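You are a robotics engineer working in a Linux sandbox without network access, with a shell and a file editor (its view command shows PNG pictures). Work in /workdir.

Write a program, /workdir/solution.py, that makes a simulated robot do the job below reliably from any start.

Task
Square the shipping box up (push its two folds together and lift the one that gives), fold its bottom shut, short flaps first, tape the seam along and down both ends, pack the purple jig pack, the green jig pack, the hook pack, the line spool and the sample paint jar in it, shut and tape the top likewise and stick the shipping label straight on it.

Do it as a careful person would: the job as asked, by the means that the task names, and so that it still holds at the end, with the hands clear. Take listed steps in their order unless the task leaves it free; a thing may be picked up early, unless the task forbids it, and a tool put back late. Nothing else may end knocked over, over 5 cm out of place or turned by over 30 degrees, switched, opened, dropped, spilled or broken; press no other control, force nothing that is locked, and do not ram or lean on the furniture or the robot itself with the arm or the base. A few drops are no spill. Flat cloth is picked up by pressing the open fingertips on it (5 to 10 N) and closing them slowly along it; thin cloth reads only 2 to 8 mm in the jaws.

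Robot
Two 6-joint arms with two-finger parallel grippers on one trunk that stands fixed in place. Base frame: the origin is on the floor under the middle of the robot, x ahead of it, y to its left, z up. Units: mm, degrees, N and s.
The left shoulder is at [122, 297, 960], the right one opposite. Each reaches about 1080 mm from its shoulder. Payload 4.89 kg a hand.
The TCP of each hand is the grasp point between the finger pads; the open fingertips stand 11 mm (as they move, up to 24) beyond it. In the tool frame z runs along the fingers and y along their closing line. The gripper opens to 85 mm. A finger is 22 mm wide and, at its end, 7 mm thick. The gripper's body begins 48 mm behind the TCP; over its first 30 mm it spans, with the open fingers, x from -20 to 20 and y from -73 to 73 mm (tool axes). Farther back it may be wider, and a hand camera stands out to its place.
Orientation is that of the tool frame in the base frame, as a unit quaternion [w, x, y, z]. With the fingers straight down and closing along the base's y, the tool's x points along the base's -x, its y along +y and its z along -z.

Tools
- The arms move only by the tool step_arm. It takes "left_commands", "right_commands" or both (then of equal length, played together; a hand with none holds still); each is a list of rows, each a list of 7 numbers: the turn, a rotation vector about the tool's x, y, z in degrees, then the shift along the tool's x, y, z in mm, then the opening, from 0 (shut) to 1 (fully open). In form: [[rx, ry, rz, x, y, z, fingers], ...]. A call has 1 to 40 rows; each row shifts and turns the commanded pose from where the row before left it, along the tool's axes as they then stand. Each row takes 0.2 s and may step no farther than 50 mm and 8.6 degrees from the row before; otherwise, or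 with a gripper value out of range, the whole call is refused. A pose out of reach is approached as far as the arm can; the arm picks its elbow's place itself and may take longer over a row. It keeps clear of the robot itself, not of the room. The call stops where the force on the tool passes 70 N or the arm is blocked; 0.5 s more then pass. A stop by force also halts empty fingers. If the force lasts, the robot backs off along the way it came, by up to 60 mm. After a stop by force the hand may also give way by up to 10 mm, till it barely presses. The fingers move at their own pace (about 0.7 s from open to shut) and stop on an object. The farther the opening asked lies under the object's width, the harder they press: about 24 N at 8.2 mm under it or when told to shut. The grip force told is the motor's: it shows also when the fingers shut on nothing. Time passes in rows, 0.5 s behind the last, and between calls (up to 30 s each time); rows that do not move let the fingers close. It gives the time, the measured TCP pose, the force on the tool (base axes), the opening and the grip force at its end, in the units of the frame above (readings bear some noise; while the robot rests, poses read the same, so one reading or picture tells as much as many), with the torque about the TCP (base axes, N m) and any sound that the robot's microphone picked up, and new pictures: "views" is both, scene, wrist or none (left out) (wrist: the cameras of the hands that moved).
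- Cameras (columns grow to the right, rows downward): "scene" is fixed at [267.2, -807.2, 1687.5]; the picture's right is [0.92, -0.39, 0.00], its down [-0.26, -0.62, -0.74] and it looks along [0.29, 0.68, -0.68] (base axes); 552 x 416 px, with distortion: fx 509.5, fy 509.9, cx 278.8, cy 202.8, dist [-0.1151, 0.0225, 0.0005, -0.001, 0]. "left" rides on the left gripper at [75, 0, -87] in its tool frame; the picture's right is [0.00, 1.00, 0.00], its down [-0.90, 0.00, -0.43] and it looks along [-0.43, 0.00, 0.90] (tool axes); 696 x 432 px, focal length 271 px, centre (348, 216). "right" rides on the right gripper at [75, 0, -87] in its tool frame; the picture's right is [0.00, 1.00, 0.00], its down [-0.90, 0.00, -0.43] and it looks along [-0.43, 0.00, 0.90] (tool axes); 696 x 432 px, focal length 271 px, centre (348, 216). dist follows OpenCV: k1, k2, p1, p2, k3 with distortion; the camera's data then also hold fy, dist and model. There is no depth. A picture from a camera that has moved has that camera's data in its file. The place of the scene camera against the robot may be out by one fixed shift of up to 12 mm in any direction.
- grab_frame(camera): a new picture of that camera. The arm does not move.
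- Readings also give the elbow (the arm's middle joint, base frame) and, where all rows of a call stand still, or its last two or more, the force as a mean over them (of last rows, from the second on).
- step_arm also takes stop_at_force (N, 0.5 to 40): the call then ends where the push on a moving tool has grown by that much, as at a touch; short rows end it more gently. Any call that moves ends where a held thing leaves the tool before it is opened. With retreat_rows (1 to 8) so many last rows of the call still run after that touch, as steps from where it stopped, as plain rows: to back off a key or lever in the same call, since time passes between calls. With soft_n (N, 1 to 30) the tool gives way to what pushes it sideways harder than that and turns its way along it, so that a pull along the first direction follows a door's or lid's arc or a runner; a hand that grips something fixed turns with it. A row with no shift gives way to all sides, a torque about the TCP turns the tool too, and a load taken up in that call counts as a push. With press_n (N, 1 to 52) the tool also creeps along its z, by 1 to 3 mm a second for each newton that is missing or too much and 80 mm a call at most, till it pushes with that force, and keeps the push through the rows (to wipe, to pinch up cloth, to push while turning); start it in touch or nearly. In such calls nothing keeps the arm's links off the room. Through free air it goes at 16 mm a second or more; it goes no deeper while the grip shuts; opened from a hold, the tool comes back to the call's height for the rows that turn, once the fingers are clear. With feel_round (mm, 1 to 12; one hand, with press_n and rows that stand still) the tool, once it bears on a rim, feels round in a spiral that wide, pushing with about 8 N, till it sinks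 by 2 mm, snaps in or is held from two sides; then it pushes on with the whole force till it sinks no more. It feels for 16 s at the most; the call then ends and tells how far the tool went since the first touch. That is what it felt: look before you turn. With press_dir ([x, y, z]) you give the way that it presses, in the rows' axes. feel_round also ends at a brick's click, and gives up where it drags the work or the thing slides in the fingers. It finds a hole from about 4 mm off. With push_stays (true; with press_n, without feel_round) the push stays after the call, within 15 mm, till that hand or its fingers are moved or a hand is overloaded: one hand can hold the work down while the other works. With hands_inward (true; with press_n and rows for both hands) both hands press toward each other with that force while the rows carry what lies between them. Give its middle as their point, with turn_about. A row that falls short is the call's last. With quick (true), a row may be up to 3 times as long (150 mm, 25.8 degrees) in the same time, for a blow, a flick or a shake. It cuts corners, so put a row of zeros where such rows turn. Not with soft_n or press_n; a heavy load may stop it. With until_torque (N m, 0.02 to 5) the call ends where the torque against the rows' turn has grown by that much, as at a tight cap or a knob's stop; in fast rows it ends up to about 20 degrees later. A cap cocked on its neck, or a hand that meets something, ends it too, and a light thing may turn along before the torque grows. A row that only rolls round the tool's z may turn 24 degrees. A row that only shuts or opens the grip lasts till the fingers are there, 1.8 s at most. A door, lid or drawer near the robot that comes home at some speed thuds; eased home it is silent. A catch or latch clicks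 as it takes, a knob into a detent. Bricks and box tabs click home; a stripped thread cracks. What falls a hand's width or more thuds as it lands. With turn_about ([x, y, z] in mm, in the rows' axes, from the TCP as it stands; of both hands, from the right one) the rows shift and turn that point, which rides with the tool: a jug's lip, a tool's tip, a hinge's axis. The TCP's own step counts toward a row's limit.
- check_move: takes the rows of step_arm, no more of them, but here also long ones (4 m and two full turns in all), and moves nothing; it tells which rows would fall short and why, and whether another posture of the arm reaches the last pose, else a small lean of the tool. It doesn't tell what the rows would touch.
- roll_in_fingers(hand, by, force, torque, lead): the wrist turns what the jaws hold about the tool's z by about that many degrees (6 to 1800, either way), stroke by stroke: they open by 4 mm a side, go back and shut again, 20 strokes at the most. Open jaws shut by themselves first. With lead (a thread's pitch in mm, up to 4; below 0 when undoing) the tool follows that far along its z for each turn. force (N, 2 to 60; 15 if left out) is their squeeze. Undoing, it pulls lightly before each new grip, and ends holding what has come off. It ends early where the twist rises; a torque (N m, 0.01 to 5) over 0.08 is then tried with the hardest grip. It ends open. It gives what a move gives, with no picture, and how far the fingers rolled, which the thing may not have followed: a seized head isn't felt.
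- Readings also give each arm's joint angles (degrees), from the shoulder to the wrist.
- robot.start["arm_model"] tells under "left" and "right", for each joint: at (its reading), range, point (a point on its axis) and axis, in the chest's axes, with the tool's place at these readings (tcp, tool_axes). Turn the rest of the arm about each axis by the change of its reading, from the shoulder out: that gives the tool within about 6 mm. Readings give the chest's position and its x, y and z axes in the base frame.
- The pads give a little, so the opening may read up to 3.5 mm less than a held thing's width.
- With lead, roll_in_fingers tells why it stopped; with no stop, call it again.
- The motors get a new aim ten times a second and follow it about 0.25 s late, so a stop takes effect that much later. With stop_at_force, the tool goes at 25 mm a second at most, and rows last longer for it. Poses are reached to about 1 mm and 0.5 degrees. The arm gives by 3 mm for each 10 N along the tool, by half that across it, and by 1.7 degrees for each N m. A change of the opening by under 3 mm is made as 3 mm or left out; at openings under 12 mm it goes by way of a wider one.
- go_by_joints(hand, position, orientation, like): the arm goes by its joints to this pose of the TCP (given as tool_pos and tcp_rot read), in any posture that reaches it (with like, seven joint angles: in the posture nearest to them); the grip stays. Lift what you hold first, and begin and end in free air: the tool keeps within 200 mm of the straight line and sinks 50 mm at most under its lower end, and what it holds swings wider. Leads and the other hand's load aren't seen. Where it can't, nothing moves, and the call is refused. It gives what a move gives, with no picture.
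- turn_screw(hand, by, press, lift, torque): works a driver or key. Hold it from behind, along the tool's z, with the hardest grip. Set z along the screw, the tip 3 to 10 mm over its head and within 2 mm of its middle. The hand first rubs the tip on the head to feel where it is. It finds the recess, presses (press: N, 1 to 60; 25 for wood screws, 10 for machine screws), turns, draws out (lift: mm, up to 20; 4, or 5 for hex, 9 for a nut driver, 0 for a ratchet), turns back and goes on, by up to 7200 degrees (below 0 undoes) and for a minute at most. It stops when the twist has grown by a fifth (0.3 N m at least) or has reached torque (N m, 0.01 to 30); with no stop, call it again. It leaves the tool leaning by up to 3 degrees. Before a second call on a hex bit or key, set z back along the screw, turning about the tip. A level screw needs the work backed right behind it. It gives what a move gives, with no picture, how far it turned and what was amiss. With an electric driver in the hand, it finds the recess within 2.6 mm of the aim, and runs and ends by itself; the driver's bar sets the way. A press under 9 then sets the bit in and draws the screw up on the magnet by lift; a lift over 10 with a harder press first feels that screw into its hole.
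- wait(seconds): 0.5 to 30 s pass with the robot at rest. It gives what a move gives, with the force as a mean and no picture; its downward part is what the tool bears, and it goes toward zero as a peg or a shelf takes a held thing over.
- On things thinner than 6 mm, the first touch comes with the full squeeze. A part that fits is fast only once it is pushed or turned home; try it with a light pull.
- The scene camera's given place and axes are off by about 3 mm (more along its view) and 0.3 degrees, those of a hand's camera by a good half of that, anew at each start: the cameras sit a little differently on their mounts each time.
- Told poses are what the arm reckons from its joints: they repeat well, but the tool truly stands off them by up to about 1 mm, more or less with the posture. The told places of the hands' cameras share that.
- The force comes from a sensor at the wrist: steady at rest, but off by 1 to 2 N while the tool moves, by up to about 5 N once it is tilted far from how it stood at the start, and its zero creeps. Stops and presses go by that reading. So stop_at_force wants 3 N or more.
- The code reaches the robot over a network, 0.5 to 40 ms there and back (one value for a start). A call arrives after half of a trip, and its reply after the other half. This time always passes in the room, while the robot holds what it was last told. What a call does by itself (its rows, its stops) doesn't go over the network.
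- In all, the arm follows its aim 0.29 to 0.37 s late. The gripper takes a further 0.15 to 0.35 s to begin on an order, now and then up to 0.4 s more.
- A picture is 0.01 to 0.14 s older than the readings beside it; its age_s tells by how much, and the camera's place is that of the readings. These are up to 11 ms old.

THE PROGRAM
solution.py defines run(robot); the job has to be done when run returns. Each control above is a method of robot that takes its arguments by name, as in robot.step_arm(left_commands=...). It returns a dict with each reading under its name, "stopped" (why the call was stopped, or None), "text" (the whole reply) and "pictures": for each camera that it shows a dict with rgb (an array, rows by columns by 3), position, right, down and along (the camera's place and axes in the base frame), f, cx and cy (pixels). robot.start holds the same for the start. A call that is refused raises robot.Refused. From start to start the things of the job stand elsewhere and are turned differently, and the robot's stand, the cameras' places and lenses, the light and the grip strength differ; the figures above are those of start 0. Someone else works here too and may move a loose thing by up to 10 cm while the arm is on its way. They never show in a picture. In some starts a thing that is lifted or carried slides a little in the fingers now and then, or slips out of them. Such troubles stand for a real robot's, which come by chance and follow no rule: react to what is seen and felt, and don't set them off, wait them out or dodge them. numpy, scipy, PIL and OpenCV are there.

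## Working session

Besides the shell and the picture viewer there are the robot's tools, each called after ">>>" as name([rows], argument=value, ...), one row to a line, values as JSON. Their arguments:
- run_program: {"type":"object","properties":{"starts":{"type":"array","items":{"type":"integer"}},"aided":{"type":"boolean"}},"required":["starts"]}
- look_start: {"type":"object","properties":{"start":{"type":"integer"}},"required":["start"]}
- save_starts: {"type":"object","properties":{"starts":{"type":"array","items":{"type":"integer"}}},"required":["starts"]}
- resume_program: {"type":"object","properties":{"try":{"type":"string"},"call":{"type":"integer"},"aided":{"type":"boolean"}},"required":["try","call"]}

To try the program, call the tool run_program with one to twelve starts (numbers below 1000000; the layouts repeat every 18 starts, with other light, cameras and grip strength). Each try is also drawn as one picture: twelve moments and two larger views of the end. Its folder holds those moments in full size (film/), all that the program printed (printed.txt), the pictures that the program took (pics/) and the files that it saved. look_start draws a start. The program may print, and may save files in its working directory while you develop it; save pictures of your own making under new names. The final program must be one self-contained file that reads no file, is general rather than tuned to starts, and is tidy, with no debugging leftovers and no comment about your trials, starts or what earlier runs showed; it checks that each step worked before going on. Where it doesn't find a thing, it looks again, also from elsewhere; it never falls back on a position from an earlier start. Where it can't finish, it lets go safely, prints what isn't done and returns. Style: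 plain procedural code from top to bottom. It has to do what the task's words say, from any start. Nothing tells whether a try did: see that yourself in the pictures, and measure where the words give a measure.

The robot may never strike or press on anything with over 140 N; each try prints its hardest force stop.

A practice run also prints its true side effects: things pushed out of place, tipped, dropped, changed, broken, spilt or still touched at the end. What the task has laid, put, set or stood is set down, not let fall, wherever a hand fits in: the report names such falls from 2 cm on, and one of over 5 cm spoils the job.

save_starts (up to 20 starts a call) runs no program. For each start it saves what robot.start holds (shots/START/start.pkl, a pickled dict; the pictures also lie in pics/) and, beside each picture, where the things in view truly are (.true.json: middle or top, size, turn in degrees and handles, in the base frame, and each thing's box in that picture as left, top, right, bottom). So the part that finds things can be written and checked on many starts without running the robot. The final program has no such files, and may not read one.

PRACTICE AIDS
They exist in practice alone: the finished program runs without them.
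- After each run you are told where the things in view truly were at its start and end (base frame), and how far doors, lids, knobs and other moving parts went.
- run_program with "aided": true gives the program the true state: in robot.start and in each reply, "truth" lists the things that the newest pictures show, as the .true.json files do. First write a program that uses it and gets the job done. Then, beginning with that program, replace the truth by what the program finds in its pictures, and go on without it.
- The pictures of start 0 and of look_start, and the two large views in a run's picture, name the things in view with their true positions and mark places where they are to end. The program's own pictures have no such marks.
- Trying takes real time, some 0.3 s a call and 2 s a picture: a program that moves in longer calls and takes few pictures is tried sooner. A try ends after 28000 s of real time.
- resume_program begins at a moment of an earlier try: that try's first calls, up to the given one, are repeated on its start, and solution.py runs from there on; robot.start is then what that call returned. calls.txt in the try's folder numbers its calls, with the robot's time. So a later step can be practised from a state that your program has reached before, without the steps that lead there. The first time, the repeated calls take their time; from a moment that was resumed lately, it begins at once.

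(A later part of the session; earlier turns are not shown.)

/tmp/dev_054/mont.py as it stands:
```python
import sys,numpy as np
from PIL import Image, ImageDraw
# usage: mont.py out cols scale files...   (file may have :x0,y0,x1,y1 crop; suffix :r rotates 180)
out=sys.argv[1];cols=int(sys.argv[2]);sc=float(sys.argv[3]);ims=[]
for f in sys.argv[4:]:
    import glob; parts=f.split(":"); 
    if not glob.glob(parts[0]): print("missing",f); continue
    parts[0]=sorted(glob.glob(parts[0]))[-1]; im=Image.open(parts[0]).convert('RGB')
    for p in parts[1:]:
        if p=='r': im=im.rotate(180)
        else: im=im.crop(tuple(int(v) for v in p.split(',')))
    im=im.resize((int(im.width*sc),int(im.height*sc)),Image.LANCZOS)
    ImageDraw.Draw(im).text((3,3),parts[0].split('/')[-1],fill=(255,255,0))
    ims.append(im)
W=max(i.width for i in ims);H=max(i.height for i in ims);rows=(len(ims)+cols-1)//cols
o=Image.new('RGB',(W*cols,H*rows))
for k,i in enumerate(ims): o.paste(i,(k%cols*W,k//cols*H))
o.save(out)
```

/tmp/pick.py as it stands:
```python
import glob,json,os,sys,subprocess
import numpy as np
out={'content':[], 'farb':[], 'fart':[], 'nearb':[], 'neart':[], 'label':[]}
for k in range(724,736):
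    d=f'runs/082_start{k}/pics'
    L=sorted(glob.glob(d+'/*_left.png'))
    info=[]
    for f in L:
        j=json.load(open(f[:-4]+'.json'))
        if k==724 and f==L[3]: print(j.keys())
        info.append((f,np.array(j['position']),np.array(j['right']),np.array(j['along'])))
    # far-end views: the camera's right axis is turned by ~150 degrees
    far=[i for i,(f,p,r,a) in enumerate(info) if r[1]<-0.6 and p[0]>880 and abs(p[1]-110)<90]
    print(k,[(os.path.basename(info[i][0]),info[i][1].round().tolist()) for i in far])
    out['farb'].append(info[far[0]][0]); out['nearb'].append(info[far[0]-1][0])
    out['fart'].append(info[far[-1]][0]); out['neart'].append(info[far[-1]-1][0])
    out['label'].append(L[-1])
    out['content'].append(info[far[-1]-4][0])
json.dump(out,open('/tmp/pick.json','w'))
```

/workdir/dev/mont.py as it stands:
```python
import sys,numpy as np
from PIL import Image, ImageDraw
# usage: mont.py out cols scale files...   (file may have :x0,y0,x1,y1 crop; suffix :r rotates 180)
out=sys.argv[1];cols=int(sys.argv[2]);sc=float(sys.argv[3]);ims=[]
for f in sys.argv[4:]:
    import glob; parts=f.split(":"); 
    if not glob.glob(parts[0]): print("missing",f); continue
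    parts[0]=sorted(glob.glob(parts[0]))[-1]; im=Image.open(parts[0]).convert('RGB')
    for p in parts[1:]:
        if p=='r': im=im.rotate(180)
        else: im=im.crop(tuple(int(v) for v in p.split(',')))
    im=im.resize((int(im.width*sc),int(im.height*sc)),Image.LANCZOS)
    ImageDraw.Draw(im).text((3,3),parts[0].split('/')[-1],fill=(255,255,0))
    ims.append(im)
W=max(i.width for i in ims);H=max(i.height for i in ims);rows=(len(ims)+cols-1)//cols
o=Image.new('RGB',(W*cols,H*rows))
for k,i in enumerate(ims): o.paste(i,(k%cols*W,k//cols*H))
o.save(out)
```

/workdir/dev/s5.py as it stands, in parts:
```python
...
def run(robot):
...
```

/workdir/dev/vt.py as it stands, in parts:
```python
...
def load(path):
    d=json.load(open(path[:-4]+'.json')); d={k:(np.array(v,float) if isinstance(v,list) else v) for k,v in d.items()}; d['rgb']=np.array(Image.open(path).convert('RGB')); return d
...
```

View /tmp/chk_content.png

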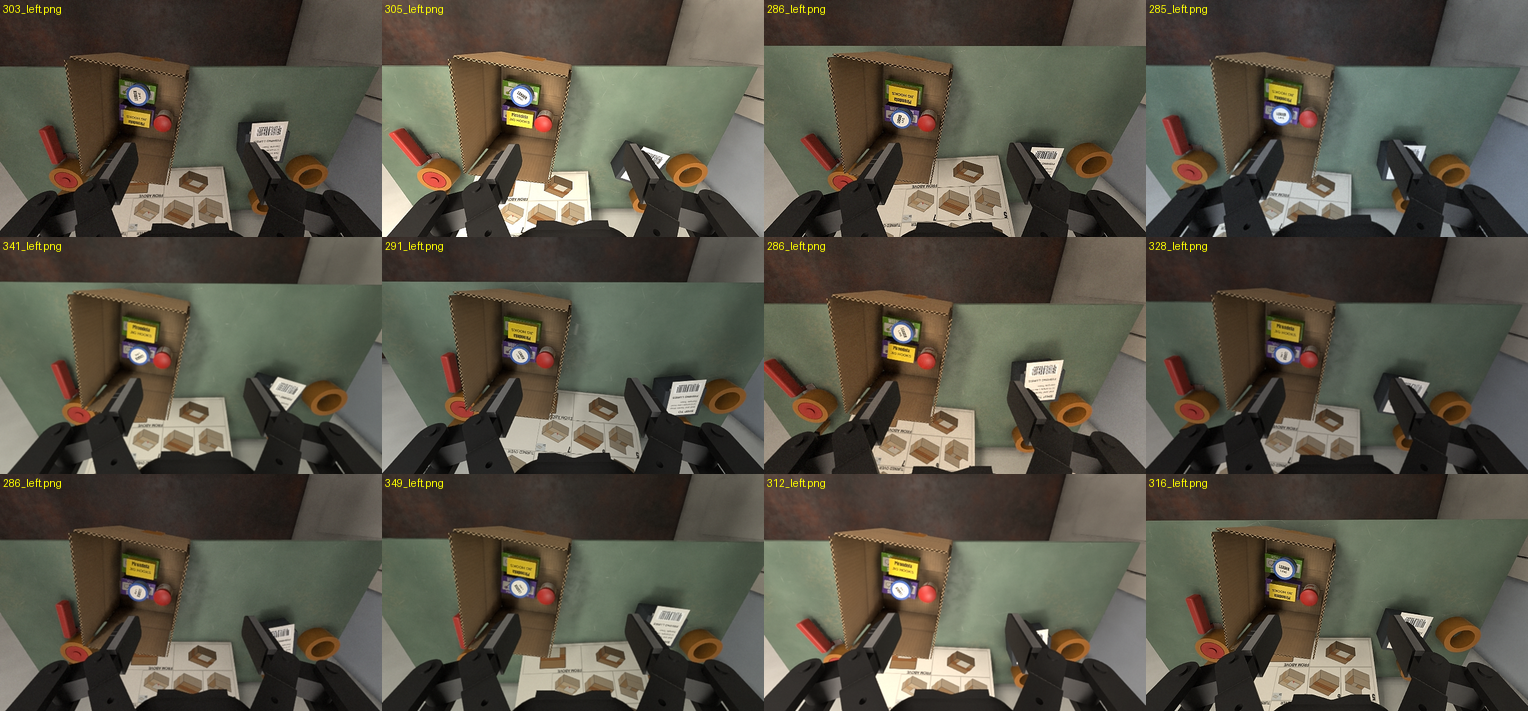

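View /tmp/chk_farb.png

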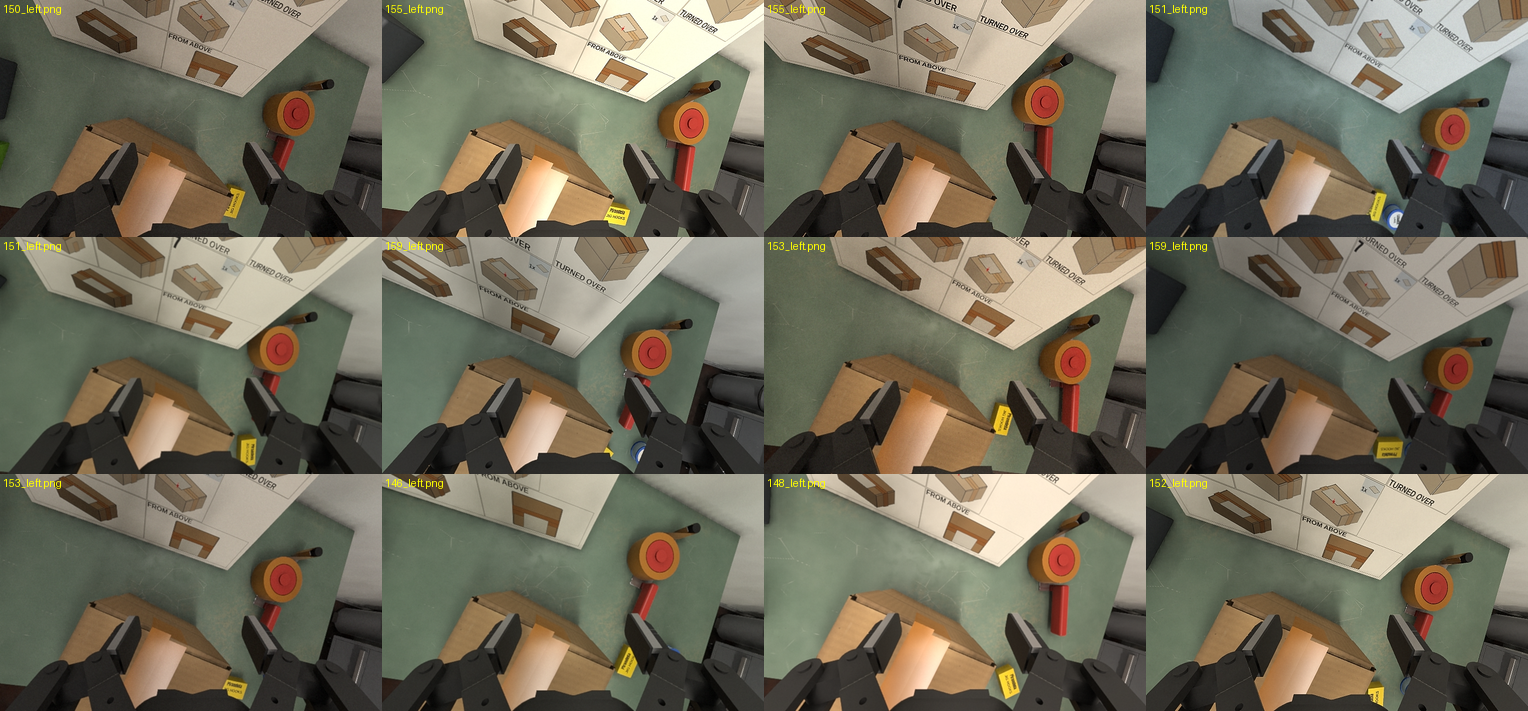

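View /tmp/chk_nearb.png

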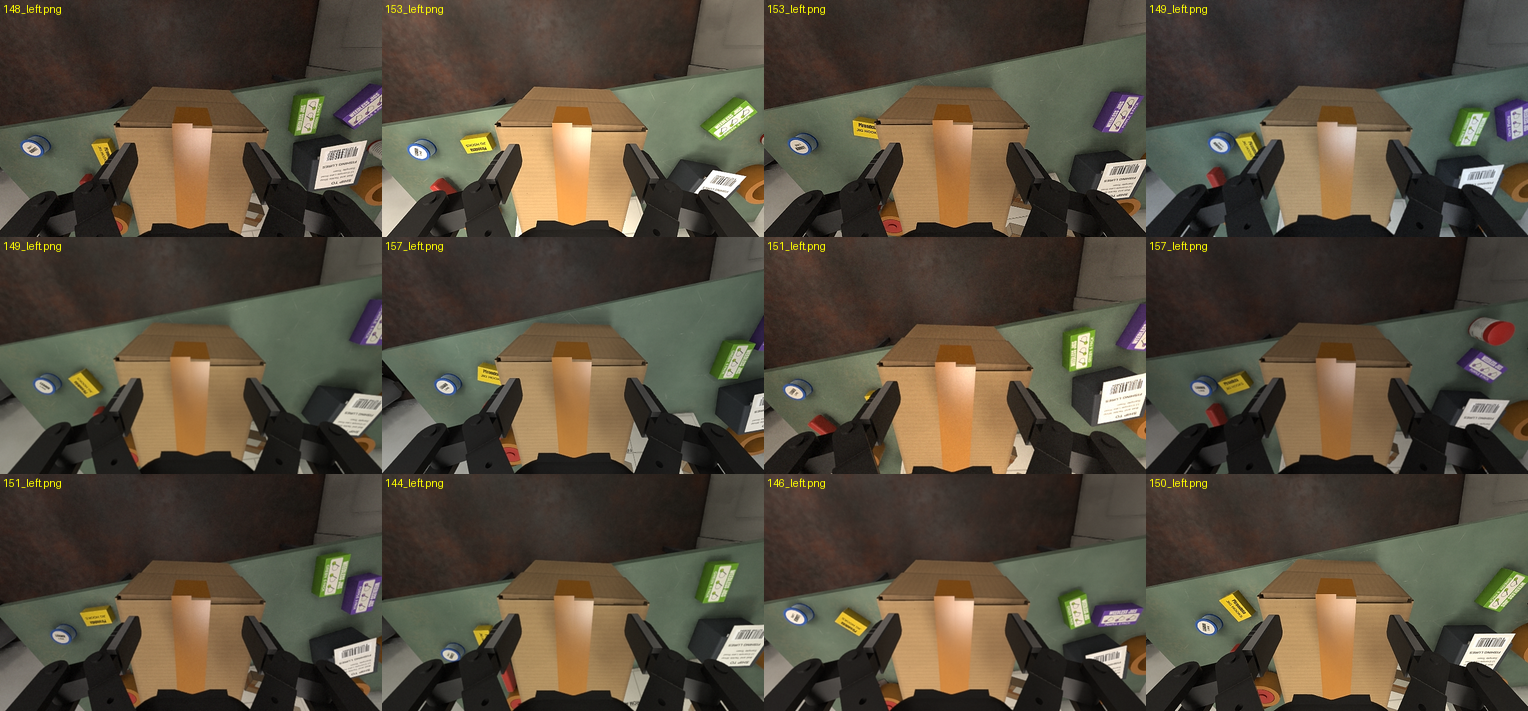

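View /tmp/chk_fart.png

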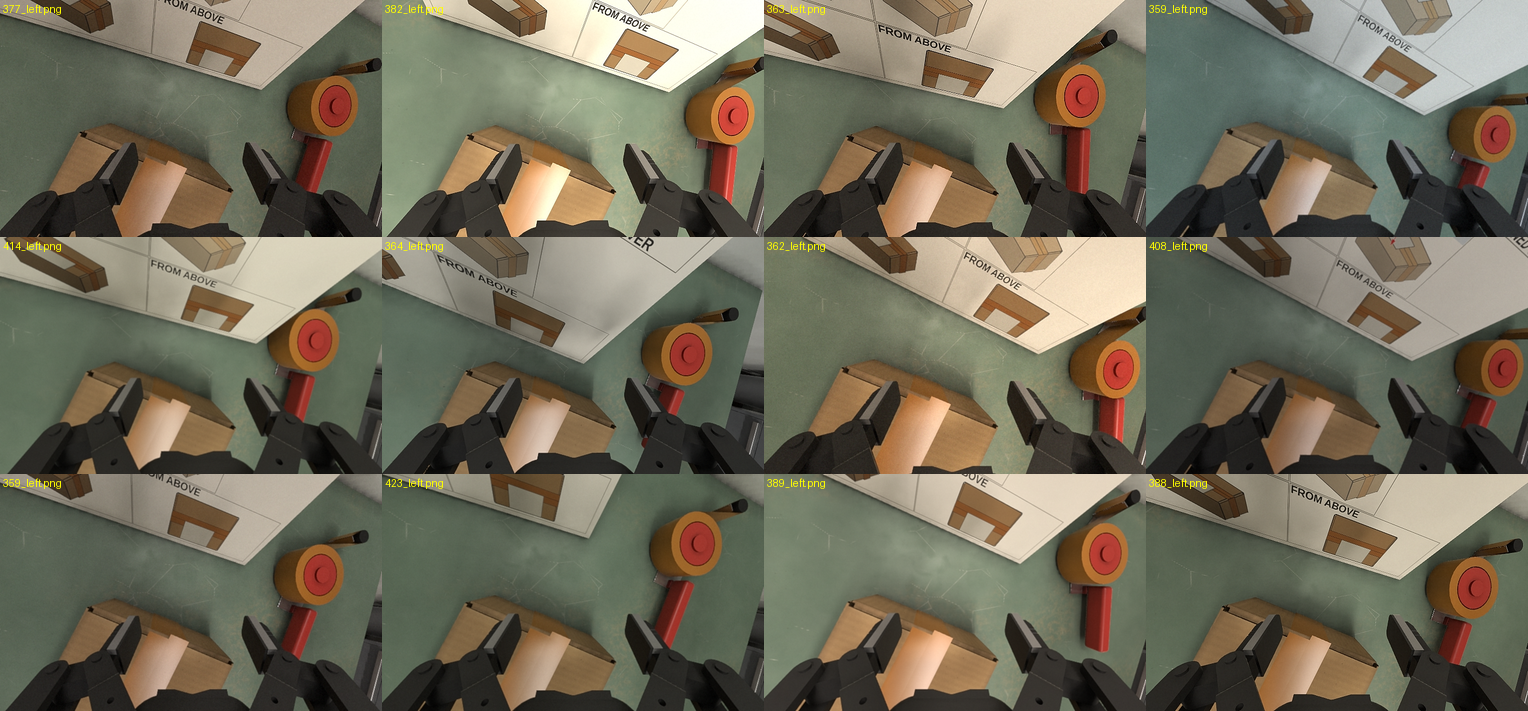

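View /tmp/chk_neart.png

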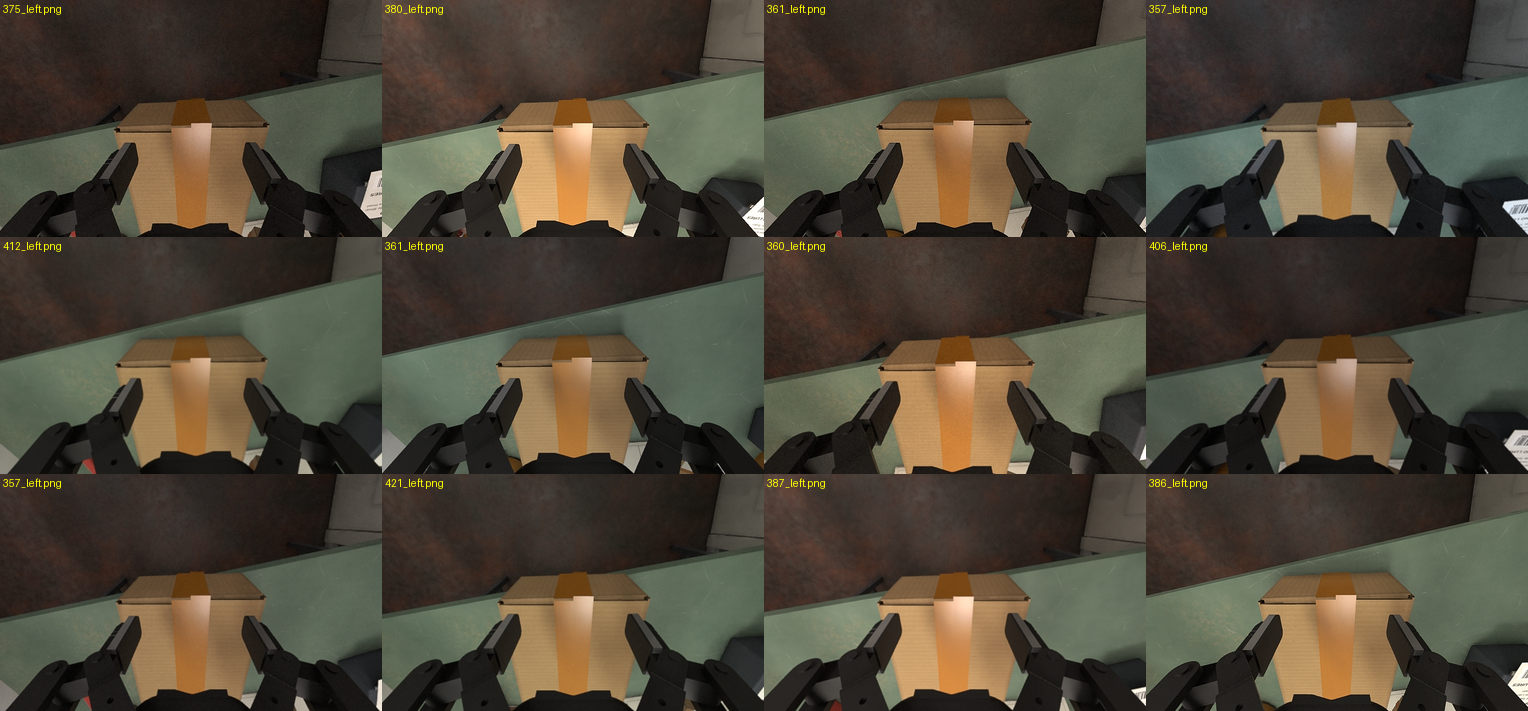

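View /tmp/chk_label.png

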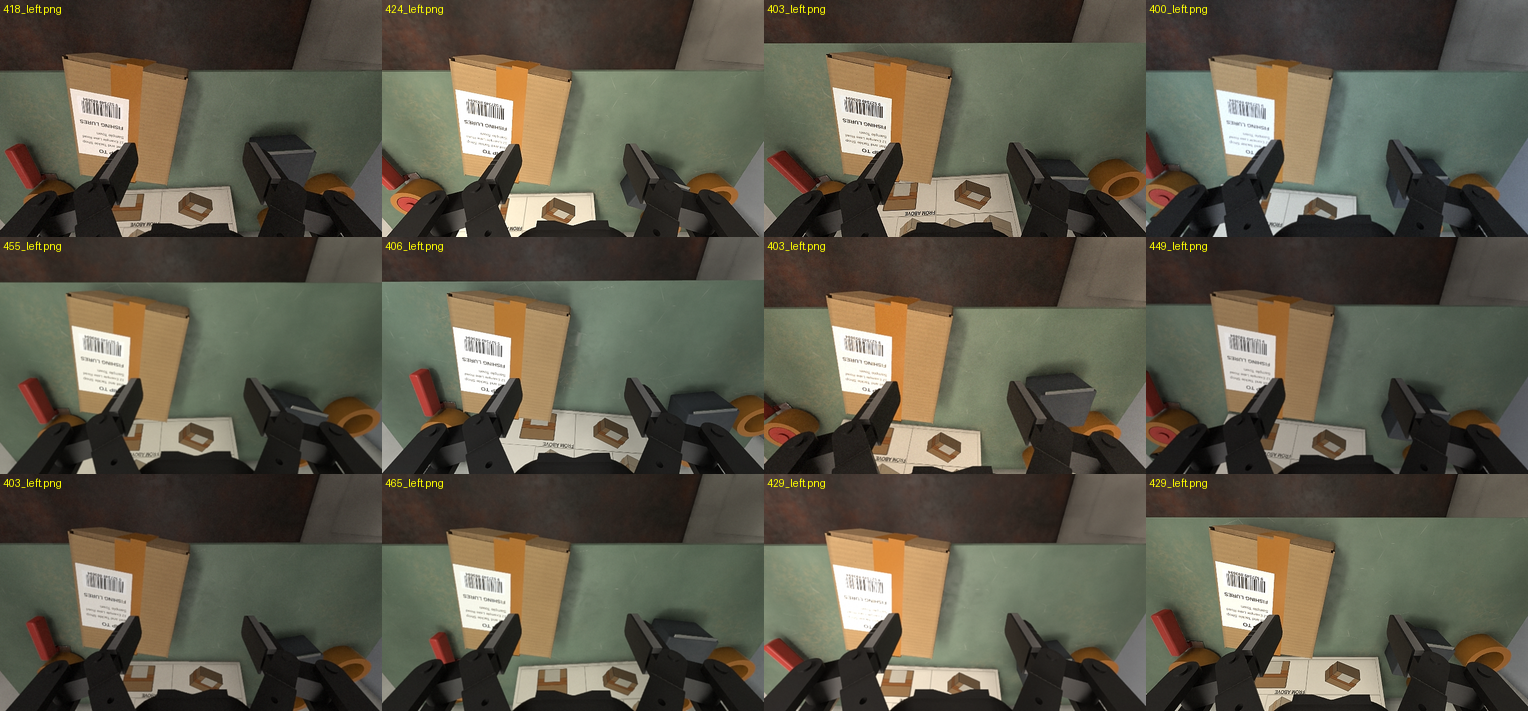

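```bash
cd /workdir && python - <<'E'
import json,subprocess
o=json.load(open('/tmp/pick.json'))
subprocess.run(['python','dev/mont.py','/tmp/chk_farzoom.png','6','1.2']+[f+':215,205,425,345' for f in o['farb']+o['fart']],check=True)
E
for k in 724 725 728 729 731 733 735; do echo "== $k"; grep -n -i "thud\|left the tool" runs/082_start$k/calls.txt | cut -c1-220 | head; done; head -3 runs/082_start724/calls.txt | cut -c1-200
```

```text
== 724
== 725
== 728
== 729
== 731
== 733
== 735
1 1.9 s step_arm
2 3.3 s step_arm
3 3.4 s grab_frame
```

View /tmp/chk_farzoom.png

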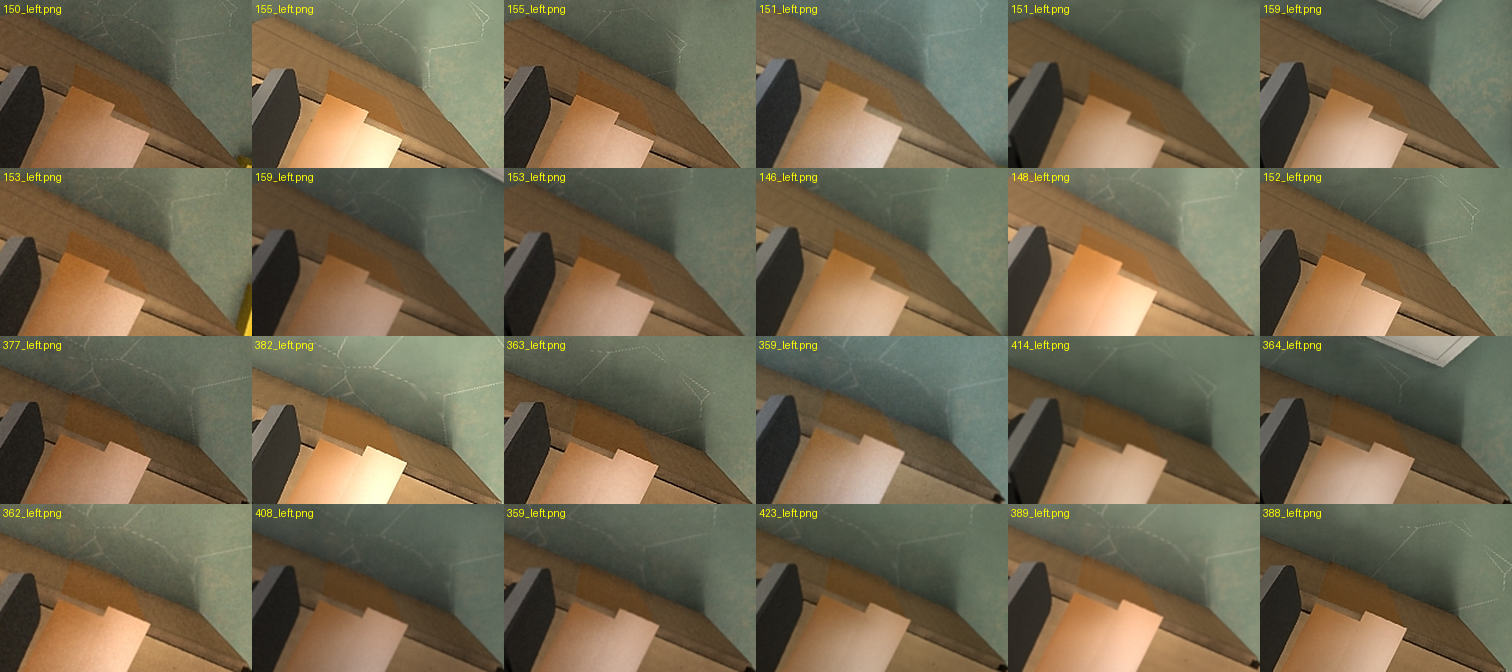

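>>> run_program(starts=[736,737,738,739,740,741], aided=false)

```text
start 736: the program ran to its end; ended at 824 s after 356 calls; force stops 0; side effects: none; picture: runs/083_start736/film.png
truly, at the start (base frame, mm): shipping box middle [824.0, 240.0, 742.0], turned -90.0 degrees; jig pack middle [724.0, 552.0, 754.0], turned -6.0 degrees; shipping box inside top [784.0, 240.0, 833.0], turned -90.0 degrees; jig pack middle [740.0, 448.0, 754.0], turned 151.0 degrees; hook pack middle [772.0, -95.0, 752.0], turned 149.0 degrees; line spool middle [724.0, -204.0, 752.0], turned -137.0 degrees; sample paint jar middle [848.0, 606.0, 767.0], turned -177.0 degrees; shipping label middle [883.0, 483.0, 815.0], turned -71.0 degrees; shipping box right bottom flap middle [737.0, 30.0, 745.0], turned to -0.0 degrees (shut 90.0, open 0.0); shipping box back bottom flap middle [733.0, 60.0, 752.0], turned to 0.0 degrees (shut 90.0, open 0.0); shipping box back wall middle [824.0, 60.0, 752.0], turned to 178.0 degrees (shut 90.0, open 0.0); shipping box back top flap middle [915.0, 60.0, 752.0], turned to 0.0 degrees (shut 90.0, open 0.0); shipping box left bottom flap middle [737.0, 270.0, 749.0], turned to 0.0 degrees (shut 90.0, open 0.0); shipping box front bottom flap middle [733.0, 240.0, 742.0], turned to 0.0 degrees (shut 90.0, open 0.0); label feeder middle [900.0, 488.0, 777.0], turned -71.0 degrees; shipping box left wall middle [824.0, 270.0, 749.0], turned to 2.0 degrees (shut 90.0, open 0.0)
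truly, at the end (base frame, mm): shipping box middle [733.0, 31.0, 787.0], turned 169.0 degrees; shipping label middle [736.0, 82.0, 835.0], turned -101.0 degrees; shipping box front top flap middle [742.0, 76.0, 833.0], turned to 90.1 degrees (shut 90.0, open 0.0); label feeder middle [900.0, 488.0, 777.0], turned -71.0 degrees; shipping box back wall middle [762.0, 213.0, 787.0], turned to 92.0 degrees (shut 90.0, open 0.0); shipping box back top flap middle [754.0, 168.0, 833.0], turned to 90.1 degrees (shut 90.0, open 0.0); shipping box right top flap middle [673.0, 138.0, 829.0], turned to 89.9 degrees (shut 90.0, open 0.0)
truly, parts that move: shipping box right bottom flap turns from 90 (shut) to 0 (open) degrees: -0 at the start, -0 to 92.3 on the way, 89.7 at the end; shipping box back bottom flap turns from 90 (shut) to 0 (open) degrees: 0 at the start, -0.1 to 90.3 on the way, 90 at the end; shipping box back wall turns from 90 (shut) to 0 (open) degrees: 178 at the start, 47.1 to 178 on the way, 92 at the end; shipping box back top flap turns from 90 (shut) to 0 (open) degrees: 0 at the start, -1.2 to 90.3 on the way, 90.1 at the end; shipping box left bottom flap turns from 90 (shut) to 0 (open) degrees: 0 at the start, -0.1 to 134.7 on the way, 89.7 at the end; shipping box front bottom flap turns from 90 (shut) to 0 (open) degrees: 0 at the start, -4.2 to 90.3 on the way, 90 at the end; shipping box left wall turns from 90 (shut) to 0 (open) degrees: 2 at the start, 2 to 132.9 on the way, 88 at the end; shipping box left top flap turns from 90 (shut) to 0 (open) degrees: 0 at the start, 0 to 90.3 on the way, 89.9 at the end
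The box is packed, taped and labelled.

start 737: the program ran to its end; ended at 908 s after 401 calls; force stops 0; side effects: none; picture: runs/083_start737/film.png
truly, at the start (base frame, mm): jig pack middle [731.0, 545.0, 754.0], turned -104.0 degrees; shipping box inside top [784.0, 240.0, 833.0], turned -90.0 degrees; jig pack middle [731.0, 435.0, 754.0], turned -3.0 degrees; hook pack middle [729.0, -116.0, 752.0], turned -127.0 degrees; line spool middle [817.0, -204.0, 752.0], turned 97.0 degrees; sample paint jar middle [809.0, 686.0, 767.0], turned -165.0 degrees; shipping label middle [886.0, 487.0, 815.0], turned -79.0 degrees; shipping box back bottom flap middle [733.0, 60.0, 752.0], turned to 0.0 degrees (shut 90.0, open 0.0); shipping box back wall middle [824.0, 60.0, 752.0], turned to 178.0 degrees (shut 90.0, open 0.0); shipping box front bottom flap middle [733.0, 240.0, 742.0], turned to 0.0 degrees (shut 90.0, open 0.0)
truly, at the end (base frame, mm): shipping box middle [730.0, 32.0, 787.0], turned 169.0 degrees; shipping label middle [732.0, 82.0, 835.0], turned -102.0 degrees; shipping box front top flap middle [739.0, 77.0, 833.0], turned to 90.1 degrees (shut 90.0, open 0.0); label feeder middle [903.0, 491.0, 777.0], turned -79.0 degrees; shipping box back wall middle [761.0, 213.0, 787.0], turned to 92.0 degrees (shut 90.0, open 0.0); shipping box back top flap middle [752.0, 168.0, 833.0], turned to 90.1 degrees (shut 90.0, open 0.0); shipping box right top flap middle [671.0, 139.0, 829.0], turned to 89.9 degrees (shut 90.0, open 0.0)
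truly, parts that move: shipping box back bottom flap turns from 90 (shut) to 0 (open) degrees: 0 at the start, -0.1 to 90.3 on the way, 90 at the end; shipping box back wall turns from 90 (shut) to 0 (open) degrees: 178 at the start, 47.4 to 178 on the way, 92 at the end; shipping box front bottom flap turns from 90 (shut) to 0 (open) degrees: 0 at the start, -3.9 to 90.3 on the way, 90 at the end; shipping box left bottom flap turns from 90 (shut) to 0 (open) degrees: 0 at the start, -0.2 to 137.3 on the way, 89.7 at the end; shipping box left wall turns from 90 (shut) to 0 (open) degrees: 2 at the start, 2 to 132.6 on the way, 88 at the end; shipping box left top flap turns from 90 (shut) to 0 (open) degrees: 0 at the start, 0 to 91.4 on the way, 89.9 at the end; shipping box front top flap turns from 90 (shut) to 0 (open) degrees: 0 at the start, 0 to 90.3 on the way, 90.1 at the end; shipping box back top flap turns from 90 (shut) to 0 (open) degrees: 0 at the start, -0.1 to 90.3 on the way, 90.1 at the end
Trying again, as the tape gun slid in the fingers.
Trying again, as the green jig pack slipped out of the left hand.
The box is packed, taped and labelled.

start 738: the program ran to its end; ended at 830 s after 368 calls; force stops 0; side effects: none; picture: runs/083_start738/film.png
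truly, at the start (base frame, mm): shipping box middle [774.0, 290.0, 742.0], turned -90.0 degrees; jig pack middle [697.0, 589.0, 754.0], turned 168.0 degrees; shipping box inside top [734.0, 290.0, 833.0], turned -90.0 degrees; jig pack middle [698.0, 499.0, 754.0], turned -4.0 degrees; hook pack middle [681.0, -78.0, 752.0], turned -58.0 degrees; line spool middle [656.0, -291.0, 752.0], turned 163.0 degrees; sample paint jar middle [837.0, 708.0, 767.0], turned 7.0 degrees; shipping label middle [909.0, 542.0, 815.0], turned -121.0 degrees; shipping box left bottom flap middle [687.0, 320.0, 749.0], turned to 0.0 degrees (shut 90.0, open 0.0); shipping box front bottom flap middle [683.0, 290.0, 742.0], turned to 0.0 degrees (shut 90.0, open 0.0); shipping box left wall middle [774.0, 320.0, 749.0], turned to 2.0 degrees (shut 90.0, open 0.0); shipping box right bottom flap middle [687.0, 80.0, 745.0], turned to -0.0 degrees (shut 90.0, open 0.0); shipping box back bottom flap middle [683.0, 110.0, 752.0], turned to 0.0 degrees (shut 90.0, open 0.0); shipping box left top flap middle [861.0, 320.0, 749.0], turned to 0.0 degrees (shut 90.0, open 0.0); label feeder middle [924.0, 533.0, 777.0], turned -121.0 degrees
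truly, at the end (base frame, mm): shipping box middle [729.0, 31.0, 787.0], turned 168.0 degrees; shipping label middle [733.0, 80.0, 835.0], turned -103.0 degrees; shipping box front top flap middle [739.0, 76.0, 833.0], turned to 90.1 degrees (shut 90.0, open 0.0); shipping box back wall middle [762.0, 212.0, 787.0], turned to 92.0 degrees (shut 90.0, open 0.0); shipping box back top flap middle [753.0, 167.0, 833.0], turned to 90.1 degrees (shut 90.0, open 0.0); shipping box right top flap middle [672.0, 139.0, 829.0], turned to 89.9 degrees (shut 90.0, open 0.0); label feeder middle [924.0, 533.0, 777.0], turned -121.0 degrees
truly, parts that move: shipping box left bottom flap turns from 90 (shut) to 0 (open) degrees: 0 at the start, -0.1 to 135.1 on the way, 89.7 at the end; shipping box front bottom flap turns from 90 (shut) to 0 (open) degrees: 0 at the start, -4.3 to 90.3 on the way, 90 at the end; shipping box left wall turns from 90 (shut) to 0 (open) degrees: 2 at the start, 2 to 133.4 on the way, 88 at the end; shipping box right bottom flap turns from 90 (shut) to 0 (open) degrees: -0 at the start, -0.6 to 133.6 on the way, 89.7 at the end; shipping box back bottom flap turns from 90 (shut) to 0 (open) degrees: 0 at the start, -0.2 to 90.3 on the way, 90 at the end; shipping box left top flap turns from 90 (shut) to 0 (open) degrees: 0 at the start, 0 to 90.6 on the way, 89.9 at the end; shipping box front top flap turns from 90 (shut) to 0 (open) degrees: 0 at the start, 0 to 90.3 on the way, 90.1 at the end; shipping box back wall turns from 90 (shut) to 0 (open) degrees: 178 at the start, 46.6 to 178 on the way, 92 at the end
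Trying again, as the purple jig pack slipped out of the left hand.
The box is packed, taped and labelled.

start 739: the program ran to its end; ended at 779 s after 348 calls; force stops 0; side effects: none; picture: runs/083_start739/film.png
truly, at the start (base frame, mm): jig pack middle [730.0, 520.0, 754.0], turned -19.0 degrees; shipping box inside top [784.0, 290.0, 833.0], turned -90.0 degrees; jig pack middle [847.0, 668.0, 754.0], turned -112.0 degrees; hook pack middle [715.0, -82.0, 752.0], turned -61.0 degrees; line spool middle [676.0, -223.0, 752.0], turned 5.0 degrees; sample paint jar middle [751.0, 643.0, 767.0], turned 153.0 degrees; shipping label middle [907.0, 498.0, 815.0], turned -87.0 degrees; shipping box right bottom flap middle [737.0, 80.0, 745.0], turned to -0.0 degrees (shut 90.0, open 0.0); shipping box back bottom flap middle [733.0, 110.0, 752.0], turned to 0.0 degrees (shut 90.0, open 0.0); shipping box back wall middle [824.0, 110.0, 752.0], turned to 178.0 degrees (shut 90.0, open 0.0); shipping box left bottom flap middle [737.0, 320.0, 749.0], turned to 0.0 degrees (shut 90.0, open 0.0); shipping box front bottom flap middle [733.0, 290.0, 742.0], turned to 0.0 degrees (shut 90.0, open 0.0)
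truly, at the end (base frame, mm): shipping box middle [732.0, 33.0, 787.0], turned 168.0 degrees; shipping label middle [735.0, 82.0, 835.0], turned -102.0 degrees; shipping box front top flap middle [742.0, 78.0, 833.0], turned to 90.2 degrees (shut 90.0, open 0.0); shipping box back wall middle [765.0, 214.0, 787.0], turned to 92.1 degrees (shut 90.0, open 0.0); shipping box back top flap middle [755.0, 169.0, 833.0], turned to 90.1 degrees (shut 90.0, open 0.0); shipping box right top flap middle [674.0, 141.0, 829.0], turned to 89.9 degrees (shut 90.0, open 0.0); label feeder middle [925.0, 499.0, 777.0], turned -87.0 degrees
truly, parts that move: shipping box right bottom flap turns from 90 (shut) to 0 (open) degrees: -0 at the start, -0.6 to 134.1 on the way, 89.7 at the end; shipping box back bottom flap turns from 90 (shut) to 0 (open) degrees: 0 at the start, -0.1 to 90.3 on the way, 90 at the end; shipping box back wall turns from 90 (shut) to 0 (open) degrees: 178 at the start, 46.5 to 178 on the way, 92.1 at the end; shipping box left bottom flap turns from 90 (shut) to 0 (open) degrees: 0 at the start, -0.5 to 134.3 on the way, 89.7 at the end; shipping box front bottom flap turns from 90 (shut) to 0 (open) degrees: 0 at the start, -3.7 to 90.3 on the way, 90 at the end; shipping box left wall turns from 90 (shut) to 0 (open) degrees: 2 at the start, 2 to 133.5 on the way, 87.9 at the end; shipping box left top flap turns from 90 (shut) to 0 (open) degrees: 0 at the start, 0 to 91.1 on the way, 89.9 at the end; shipping box front top flap turns from 90 (shut) to 0 (open) degrees: 0 at the start, 0 to 90.3 on the way, 90.2 at the end
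The box is packed, taped and labelled.

start 740: the program ran to its end; ended at 791 s after 345 calls; force stops 0; side effects: none; picture: runs/083_start740/film.png
truly, at the start (base frame, mm): shipping box middle [774.0, 240.0, 742.0], turned -90.0 degrees; jig pack middle [678.0, 467.0, 754.0], turned 28.0 degrees; shipping box inside top [734.0, 240.0, 833.0], turned -90.0 degrees; jig pack middle [813.0, 642.0, 754.0], turned 81.0 degrees; hook pack middle [719.0, -104.0, 752.0], turned 116.0 degrees; line spool middle [735.0, -250.0, 752.0], turned -3.0 degrees; sample paint jar middle [702.0, 561.0, 767.0], turned -33.0 degrees; shipping label middle [830.0, 459.0, 815.0], turned -102.0 degrees; shipping box back bottom flap middle [683.0, 60.0, 752.0], turned to 0.0 degrees (shut 90.0, open 0.0); shipping box back wall middle [774.0, 60.0, 752.0], turned to 178.0 degrees (shut 90.0, open 0.0); shipping box back top flap middle [865.0, 60.0, 752.0], turned to 0.0 degrees (shut 90.0, open 0.0); shipping box front bottom flap middle [683.0, 240.0, 742.0], turned to 0.0 degrees (shut 90.0, open 0.0); label feeder middle [848.0, 455.0, 777.0], turned -102.0 degrees; shipping box left bottom flap middle [687.0, 270.0, 749.0], turned to 0.0 degrees (shut 90.0, open 0.0); red tape gun middle [960.0, -189.0, 769.0], turned -9.0 degrees; shipping box left wall middle [774.0, 270.0, 749.0], turned to 2.0 degrees (shut 90.0, open 0.0)
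truly, at the end (base frame, mm): shipping box middle [729.0, 32.0, 787.0], turned 167.0 degrees; shipping label middle [733.0, 82.0, 835.0], turned -103.0 degrees; label feeder middle [848.0, 455.0, 777.0], turned -102.0 degrees; shipping box front top flap middle [739.0, 77.0, 833.0], turned to 90.1 degrees (shut 90.0, open 0.0); shipping box back wall middle [763.0, 213.0, 787.0], turned to 92.1 degrees (shut 90.0, open 0.0); shipping box back top flap middle [753.0, 168.0, 833.0], turned to 90.1 degrees (shut 90.0, open 0.0); shipping box right top flap middle [672.0, 140.0, 829.0], turned to 89.9 degrees (shut 90.0, open 0.0)
truly, parts that move: shipping box back bottom flap turns from 90 (shut) to 0 (open) degrees: 0 at the start, -0.4 to 90.3 on the way, 90 at the end; shipping box back wall turns from 90 (shut) to 0 (open) degrees: 178 at the start, 46.8 to 178 on the way, 92.1 at the end; shipping box back top flap turns from 90 (shut) to 0 (open) degrees: 0 at the start, -0.9 to 90.3 on the way, 90.1 at the end; shipping box front bottom flap turns from 90 (shut) to 0 (open) degrees: 0 at the start, -4.7 to 90.3 on the way, 90 at the end; shipping box left bottom flap turns from 90 (shut) to 0 (open) degrees: 0 at the start, -0.1 to 135 on the way, 89.7 at the end; shipping box left wall turns from 90 (shut) to 0 (open) degrees: 2 at the start, 2 to 133.2 on the way, 87.9 at the end; shipping box left top flap turns from 90 (shut) to 0 (open) degrees: 0 at the start, 0 to 91.3 on the way, 89.9 at the end; shipping box front top flap turns from 90 (shut) to 0 (open) degrees: 0 at the start, 0 to 90.3 on the way, 90.1 at the end
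The box is packed, taped and labelled.

start 741: the program ran to its end; ended at 776 s after 352 calls; force stops 0; side effects: none; picture: runs/083_start741/film.png
truly, at the start (base frame, mm): jig pack middle [753.0, 537.0, 754.0], turned 134.0 degrees; shipping box inside top [784.0, 290.0, 833.0], turned -90.0 degrees; jig pack middle [723.0, 674.0, 754.0], turned 66.0 degrees; hook pack middle [727.0, -44.0, 752.0], turned 156.0 degrees; line spool middle [822.0, -275.0, 752.0], turned 91.0 degrees; sample paint jar middle [852.0, 694.0, 767.0], turned 85.0 degrees; shipping label middle [890.0, 503.0, 815.0], turned -71.0 degrees; shipping box back bottom flap middle [733.0, 110.0, 752.0], turned to 0.0 degrees (shut 90.0, open 0.0); shipping box back wall middle [824.0, 110.0, 752.0], turned to 178.0 degrees (shut 90.0, open 0.0); shipping box left bottom flap middle [737.0, 320.0, 749.0], turned to 0.0 degrees (shut 90.0, open 0.0); shipping box front bottom flap middle [733.0, 290.0, 742.0], turned to 0.0 degrees (shut 90.0, open 0.0)
truly, at the end (base frame, mm): shipping box middle [731.0, 31.0, 787.0], turned 168.0 degrees; shipping label middle [736.0, 80.0, 835.0], turned -102.0 degrees; shipping box front top flap middle [741.0, 76.0, 833.0], turned to 90.2 degrees (shut 90.0, open 0.0); label feeder middle [907.0, 509.0, 777.0], turned -71.0 degrees; shipping box back wall middle [765.0, 212.0, 787.0], turned to 92.0 degrees (shut 90.0, open 0.0); shipping box back top flap middle [755.0, 167.0, 833.0], turned to 90.1 degrees (shut 90.0, open 0.0); shipping box right top flap middle [674.0, 139.0, 829.0], turned to 89.9 degrees (shut 90.0, open 0.0)
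truly, parts that move: shipping box back bottom flap turns from 90 (shut) to 0 (open) degrees: 0 at the start, -0.3 to 90.3 on the way, 90 at the end; shipping box back wall turns from 90 (shut) to 0 (open) degrees: 178 at the start, 46.6 to 178 on the way, 92 at the end; shipping box left bottom flap turns from 90 (shut) to 0 (open) degrees: 0 at the start, 0 to 135 on the way, 89.7 at the end; shipping box front bottom flap turns from 90 (shut) to 0 (open) degrees: 0 at the start, -3.6 to 90.3 on the way, 90 at the end; shipping box left wall turns from 90 (shut) to 0 (open) degrees: 2 at the start, 2 to 133.4 on the way, 88 at the end; shipping box left top flap turns from 90 (shut) to 0 (open) degrees: 0 at the start, 0 to 90.8 on the way, 89.9 at the end; shipping box front top flap turns from 90 (shut) to 0 (open) degrees: 0 at the start, 0 to 90.3 on the way, 90.2 at the end; shipping box back top flap turns from 90 (shut) to 0 (open) degrees: 0 at the start, -0.7 to 90.3 on the way, 90.1 at the end
The box is packed, taped and labelled.
```

```bash
cd /workdir && sed -i 's/range(724,736)/range(736,742)/; s/082_start/083_start/' /tmp/pick.py && python /tmp/pick.py && python - <<'E'
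import json,subprocess
o=json.load(open('/tmp/pick.json'))
f=[x+':90,70,400,350' for x in o['content']]+[x+':190,130,500,410' for x in o['nearb']]+[x+':140,150,450,430' for x in o['farb']]+[x+':190,130,500,410' for x in o['neart']]+[x+':140,150,450,430' for x in o['fart']]+[x+':90,70,400,350' for x in o['label']]
subprocess.run(['python','dev/mont.py','/tmp/chk_six.png','6','0.8']+f,check=True)
E
cmp solution.py runs/083_start741/solution.py && cmp solution.py runs/082_start724/solution.py && echo same; cat runs/08[23]_start*/printed.txt | sort | uniq -c; grep -l "slipped" runs/08[23]_start*/printed.txt | wc -l; grep -l "Trying" runs/08[23]_start*/printed.txt | wc -l
```

```text
736 [('154_left.png', [919.0, 127.0, 1092.0]), ('362_left.png', [924.0, 126.0, 1002.0])]
737 [('184_left.png', [919.0, 129.0, 1091.0]), ('411_left.png', [920.0, 124.0, 1003.0])]
738 [('150_left.png', [920.0, 129.0, 1091.0]), ('376_left.png', [922.0, 117.0, 1002.0])]
739 [('150_left.png', [924.0, 128.0, 1091.0]), ('355_left.png', [927.0, 124.0, 1002.0])]
740 [('146_left.png', [920.0, 129.0, 1090.0]), ('351_left.png', [922.0, 122.0, 1003.0])]
741 [('151_left.png', [921.0, 131.0, 1092.0]), ('359_left.png', [925.0, 120.0, 1002.0])]
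same
     18 The box is packed, taped and labelled.
      1 Trying again, as a fingertip came down on something.
      2 Trying again, as the green jig pack slipped out of the left hand.
      2 Trying again, as the hook pack slipped out of the right hand.
      1 Trying again, as the left hand found nothing to press on.
      1 Trying again, as the left hand missed the green jig pack.
      2 Trying again, as the line spool slipped out of the right hand.
      1 Trying again, as the purple jig pack slipped out of the left hand.
      1 Trying again, as the right hand found nothing to press on.
      1 Trying again, as the right hand missed the line spool.
      1 Trying again, as the sample paint jar slipped out of the left hand.
      1 Trying again, as the tape gun slid in the fingers.
6
9
```

View /tmp/chk_six.png

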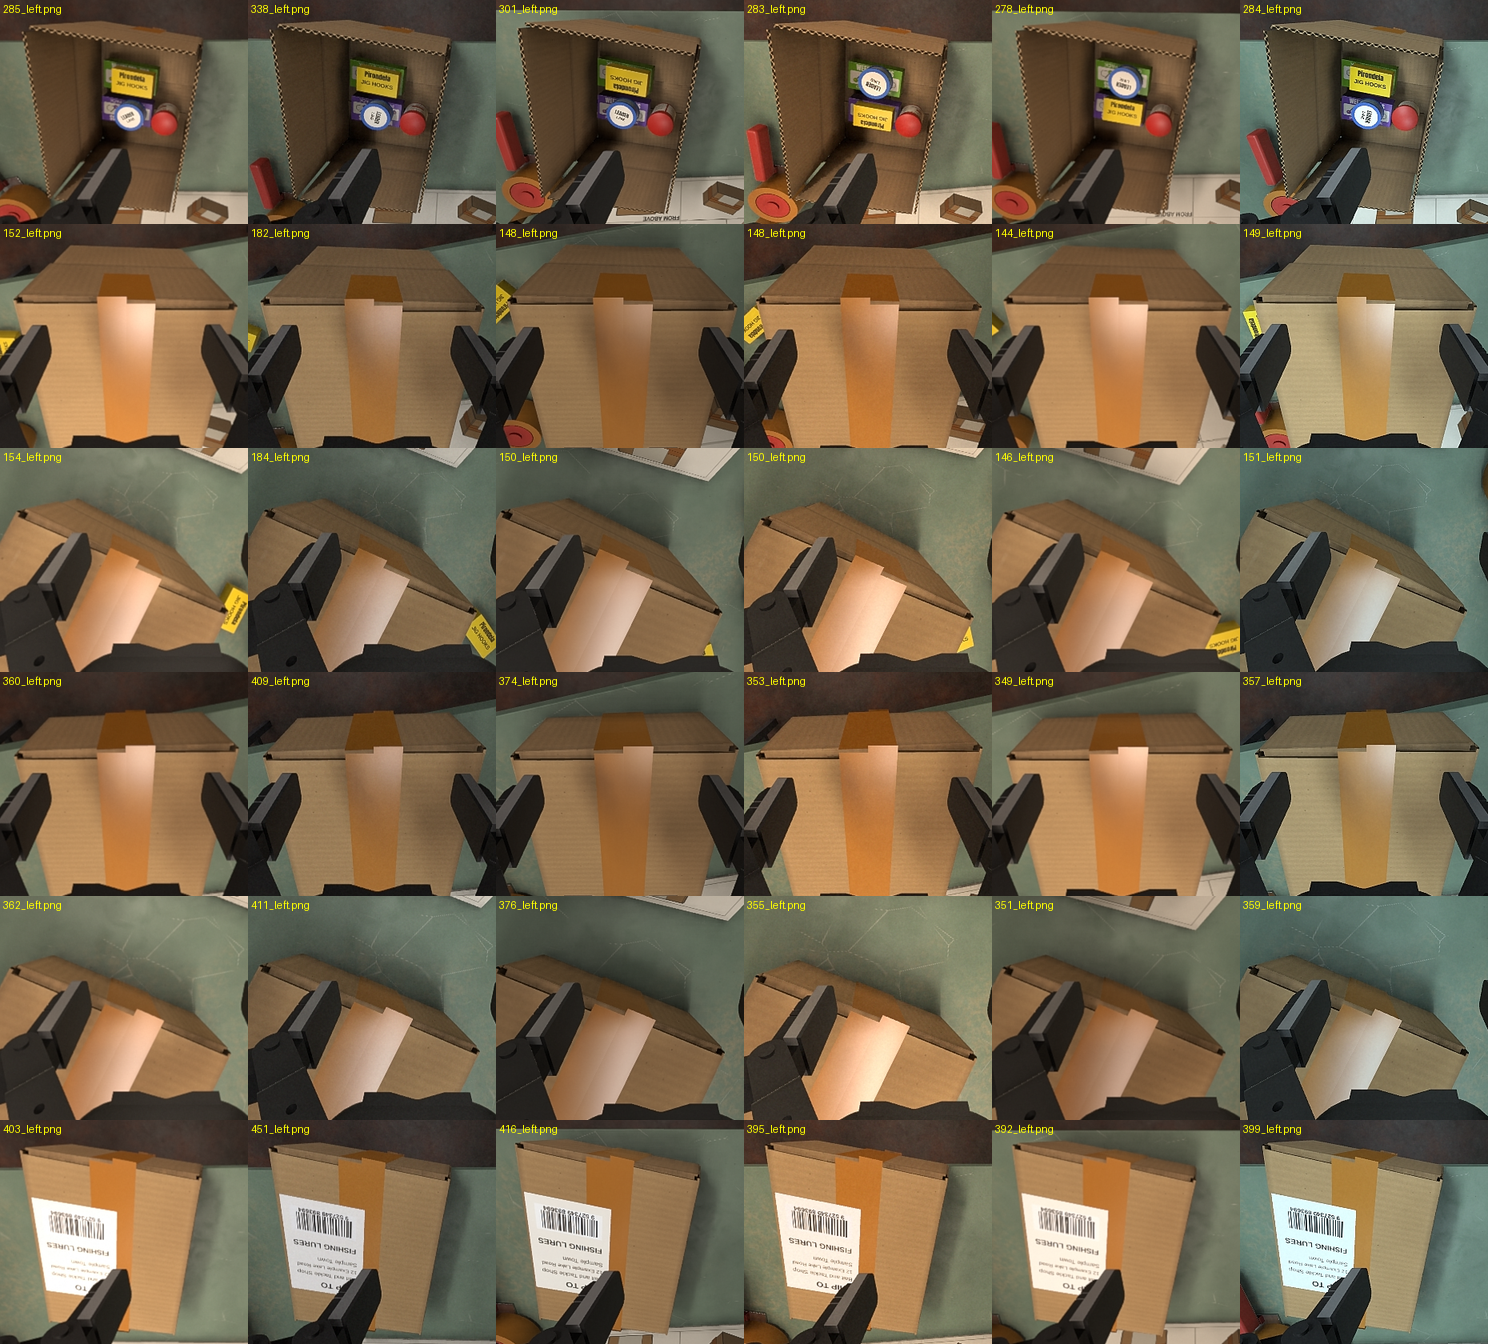

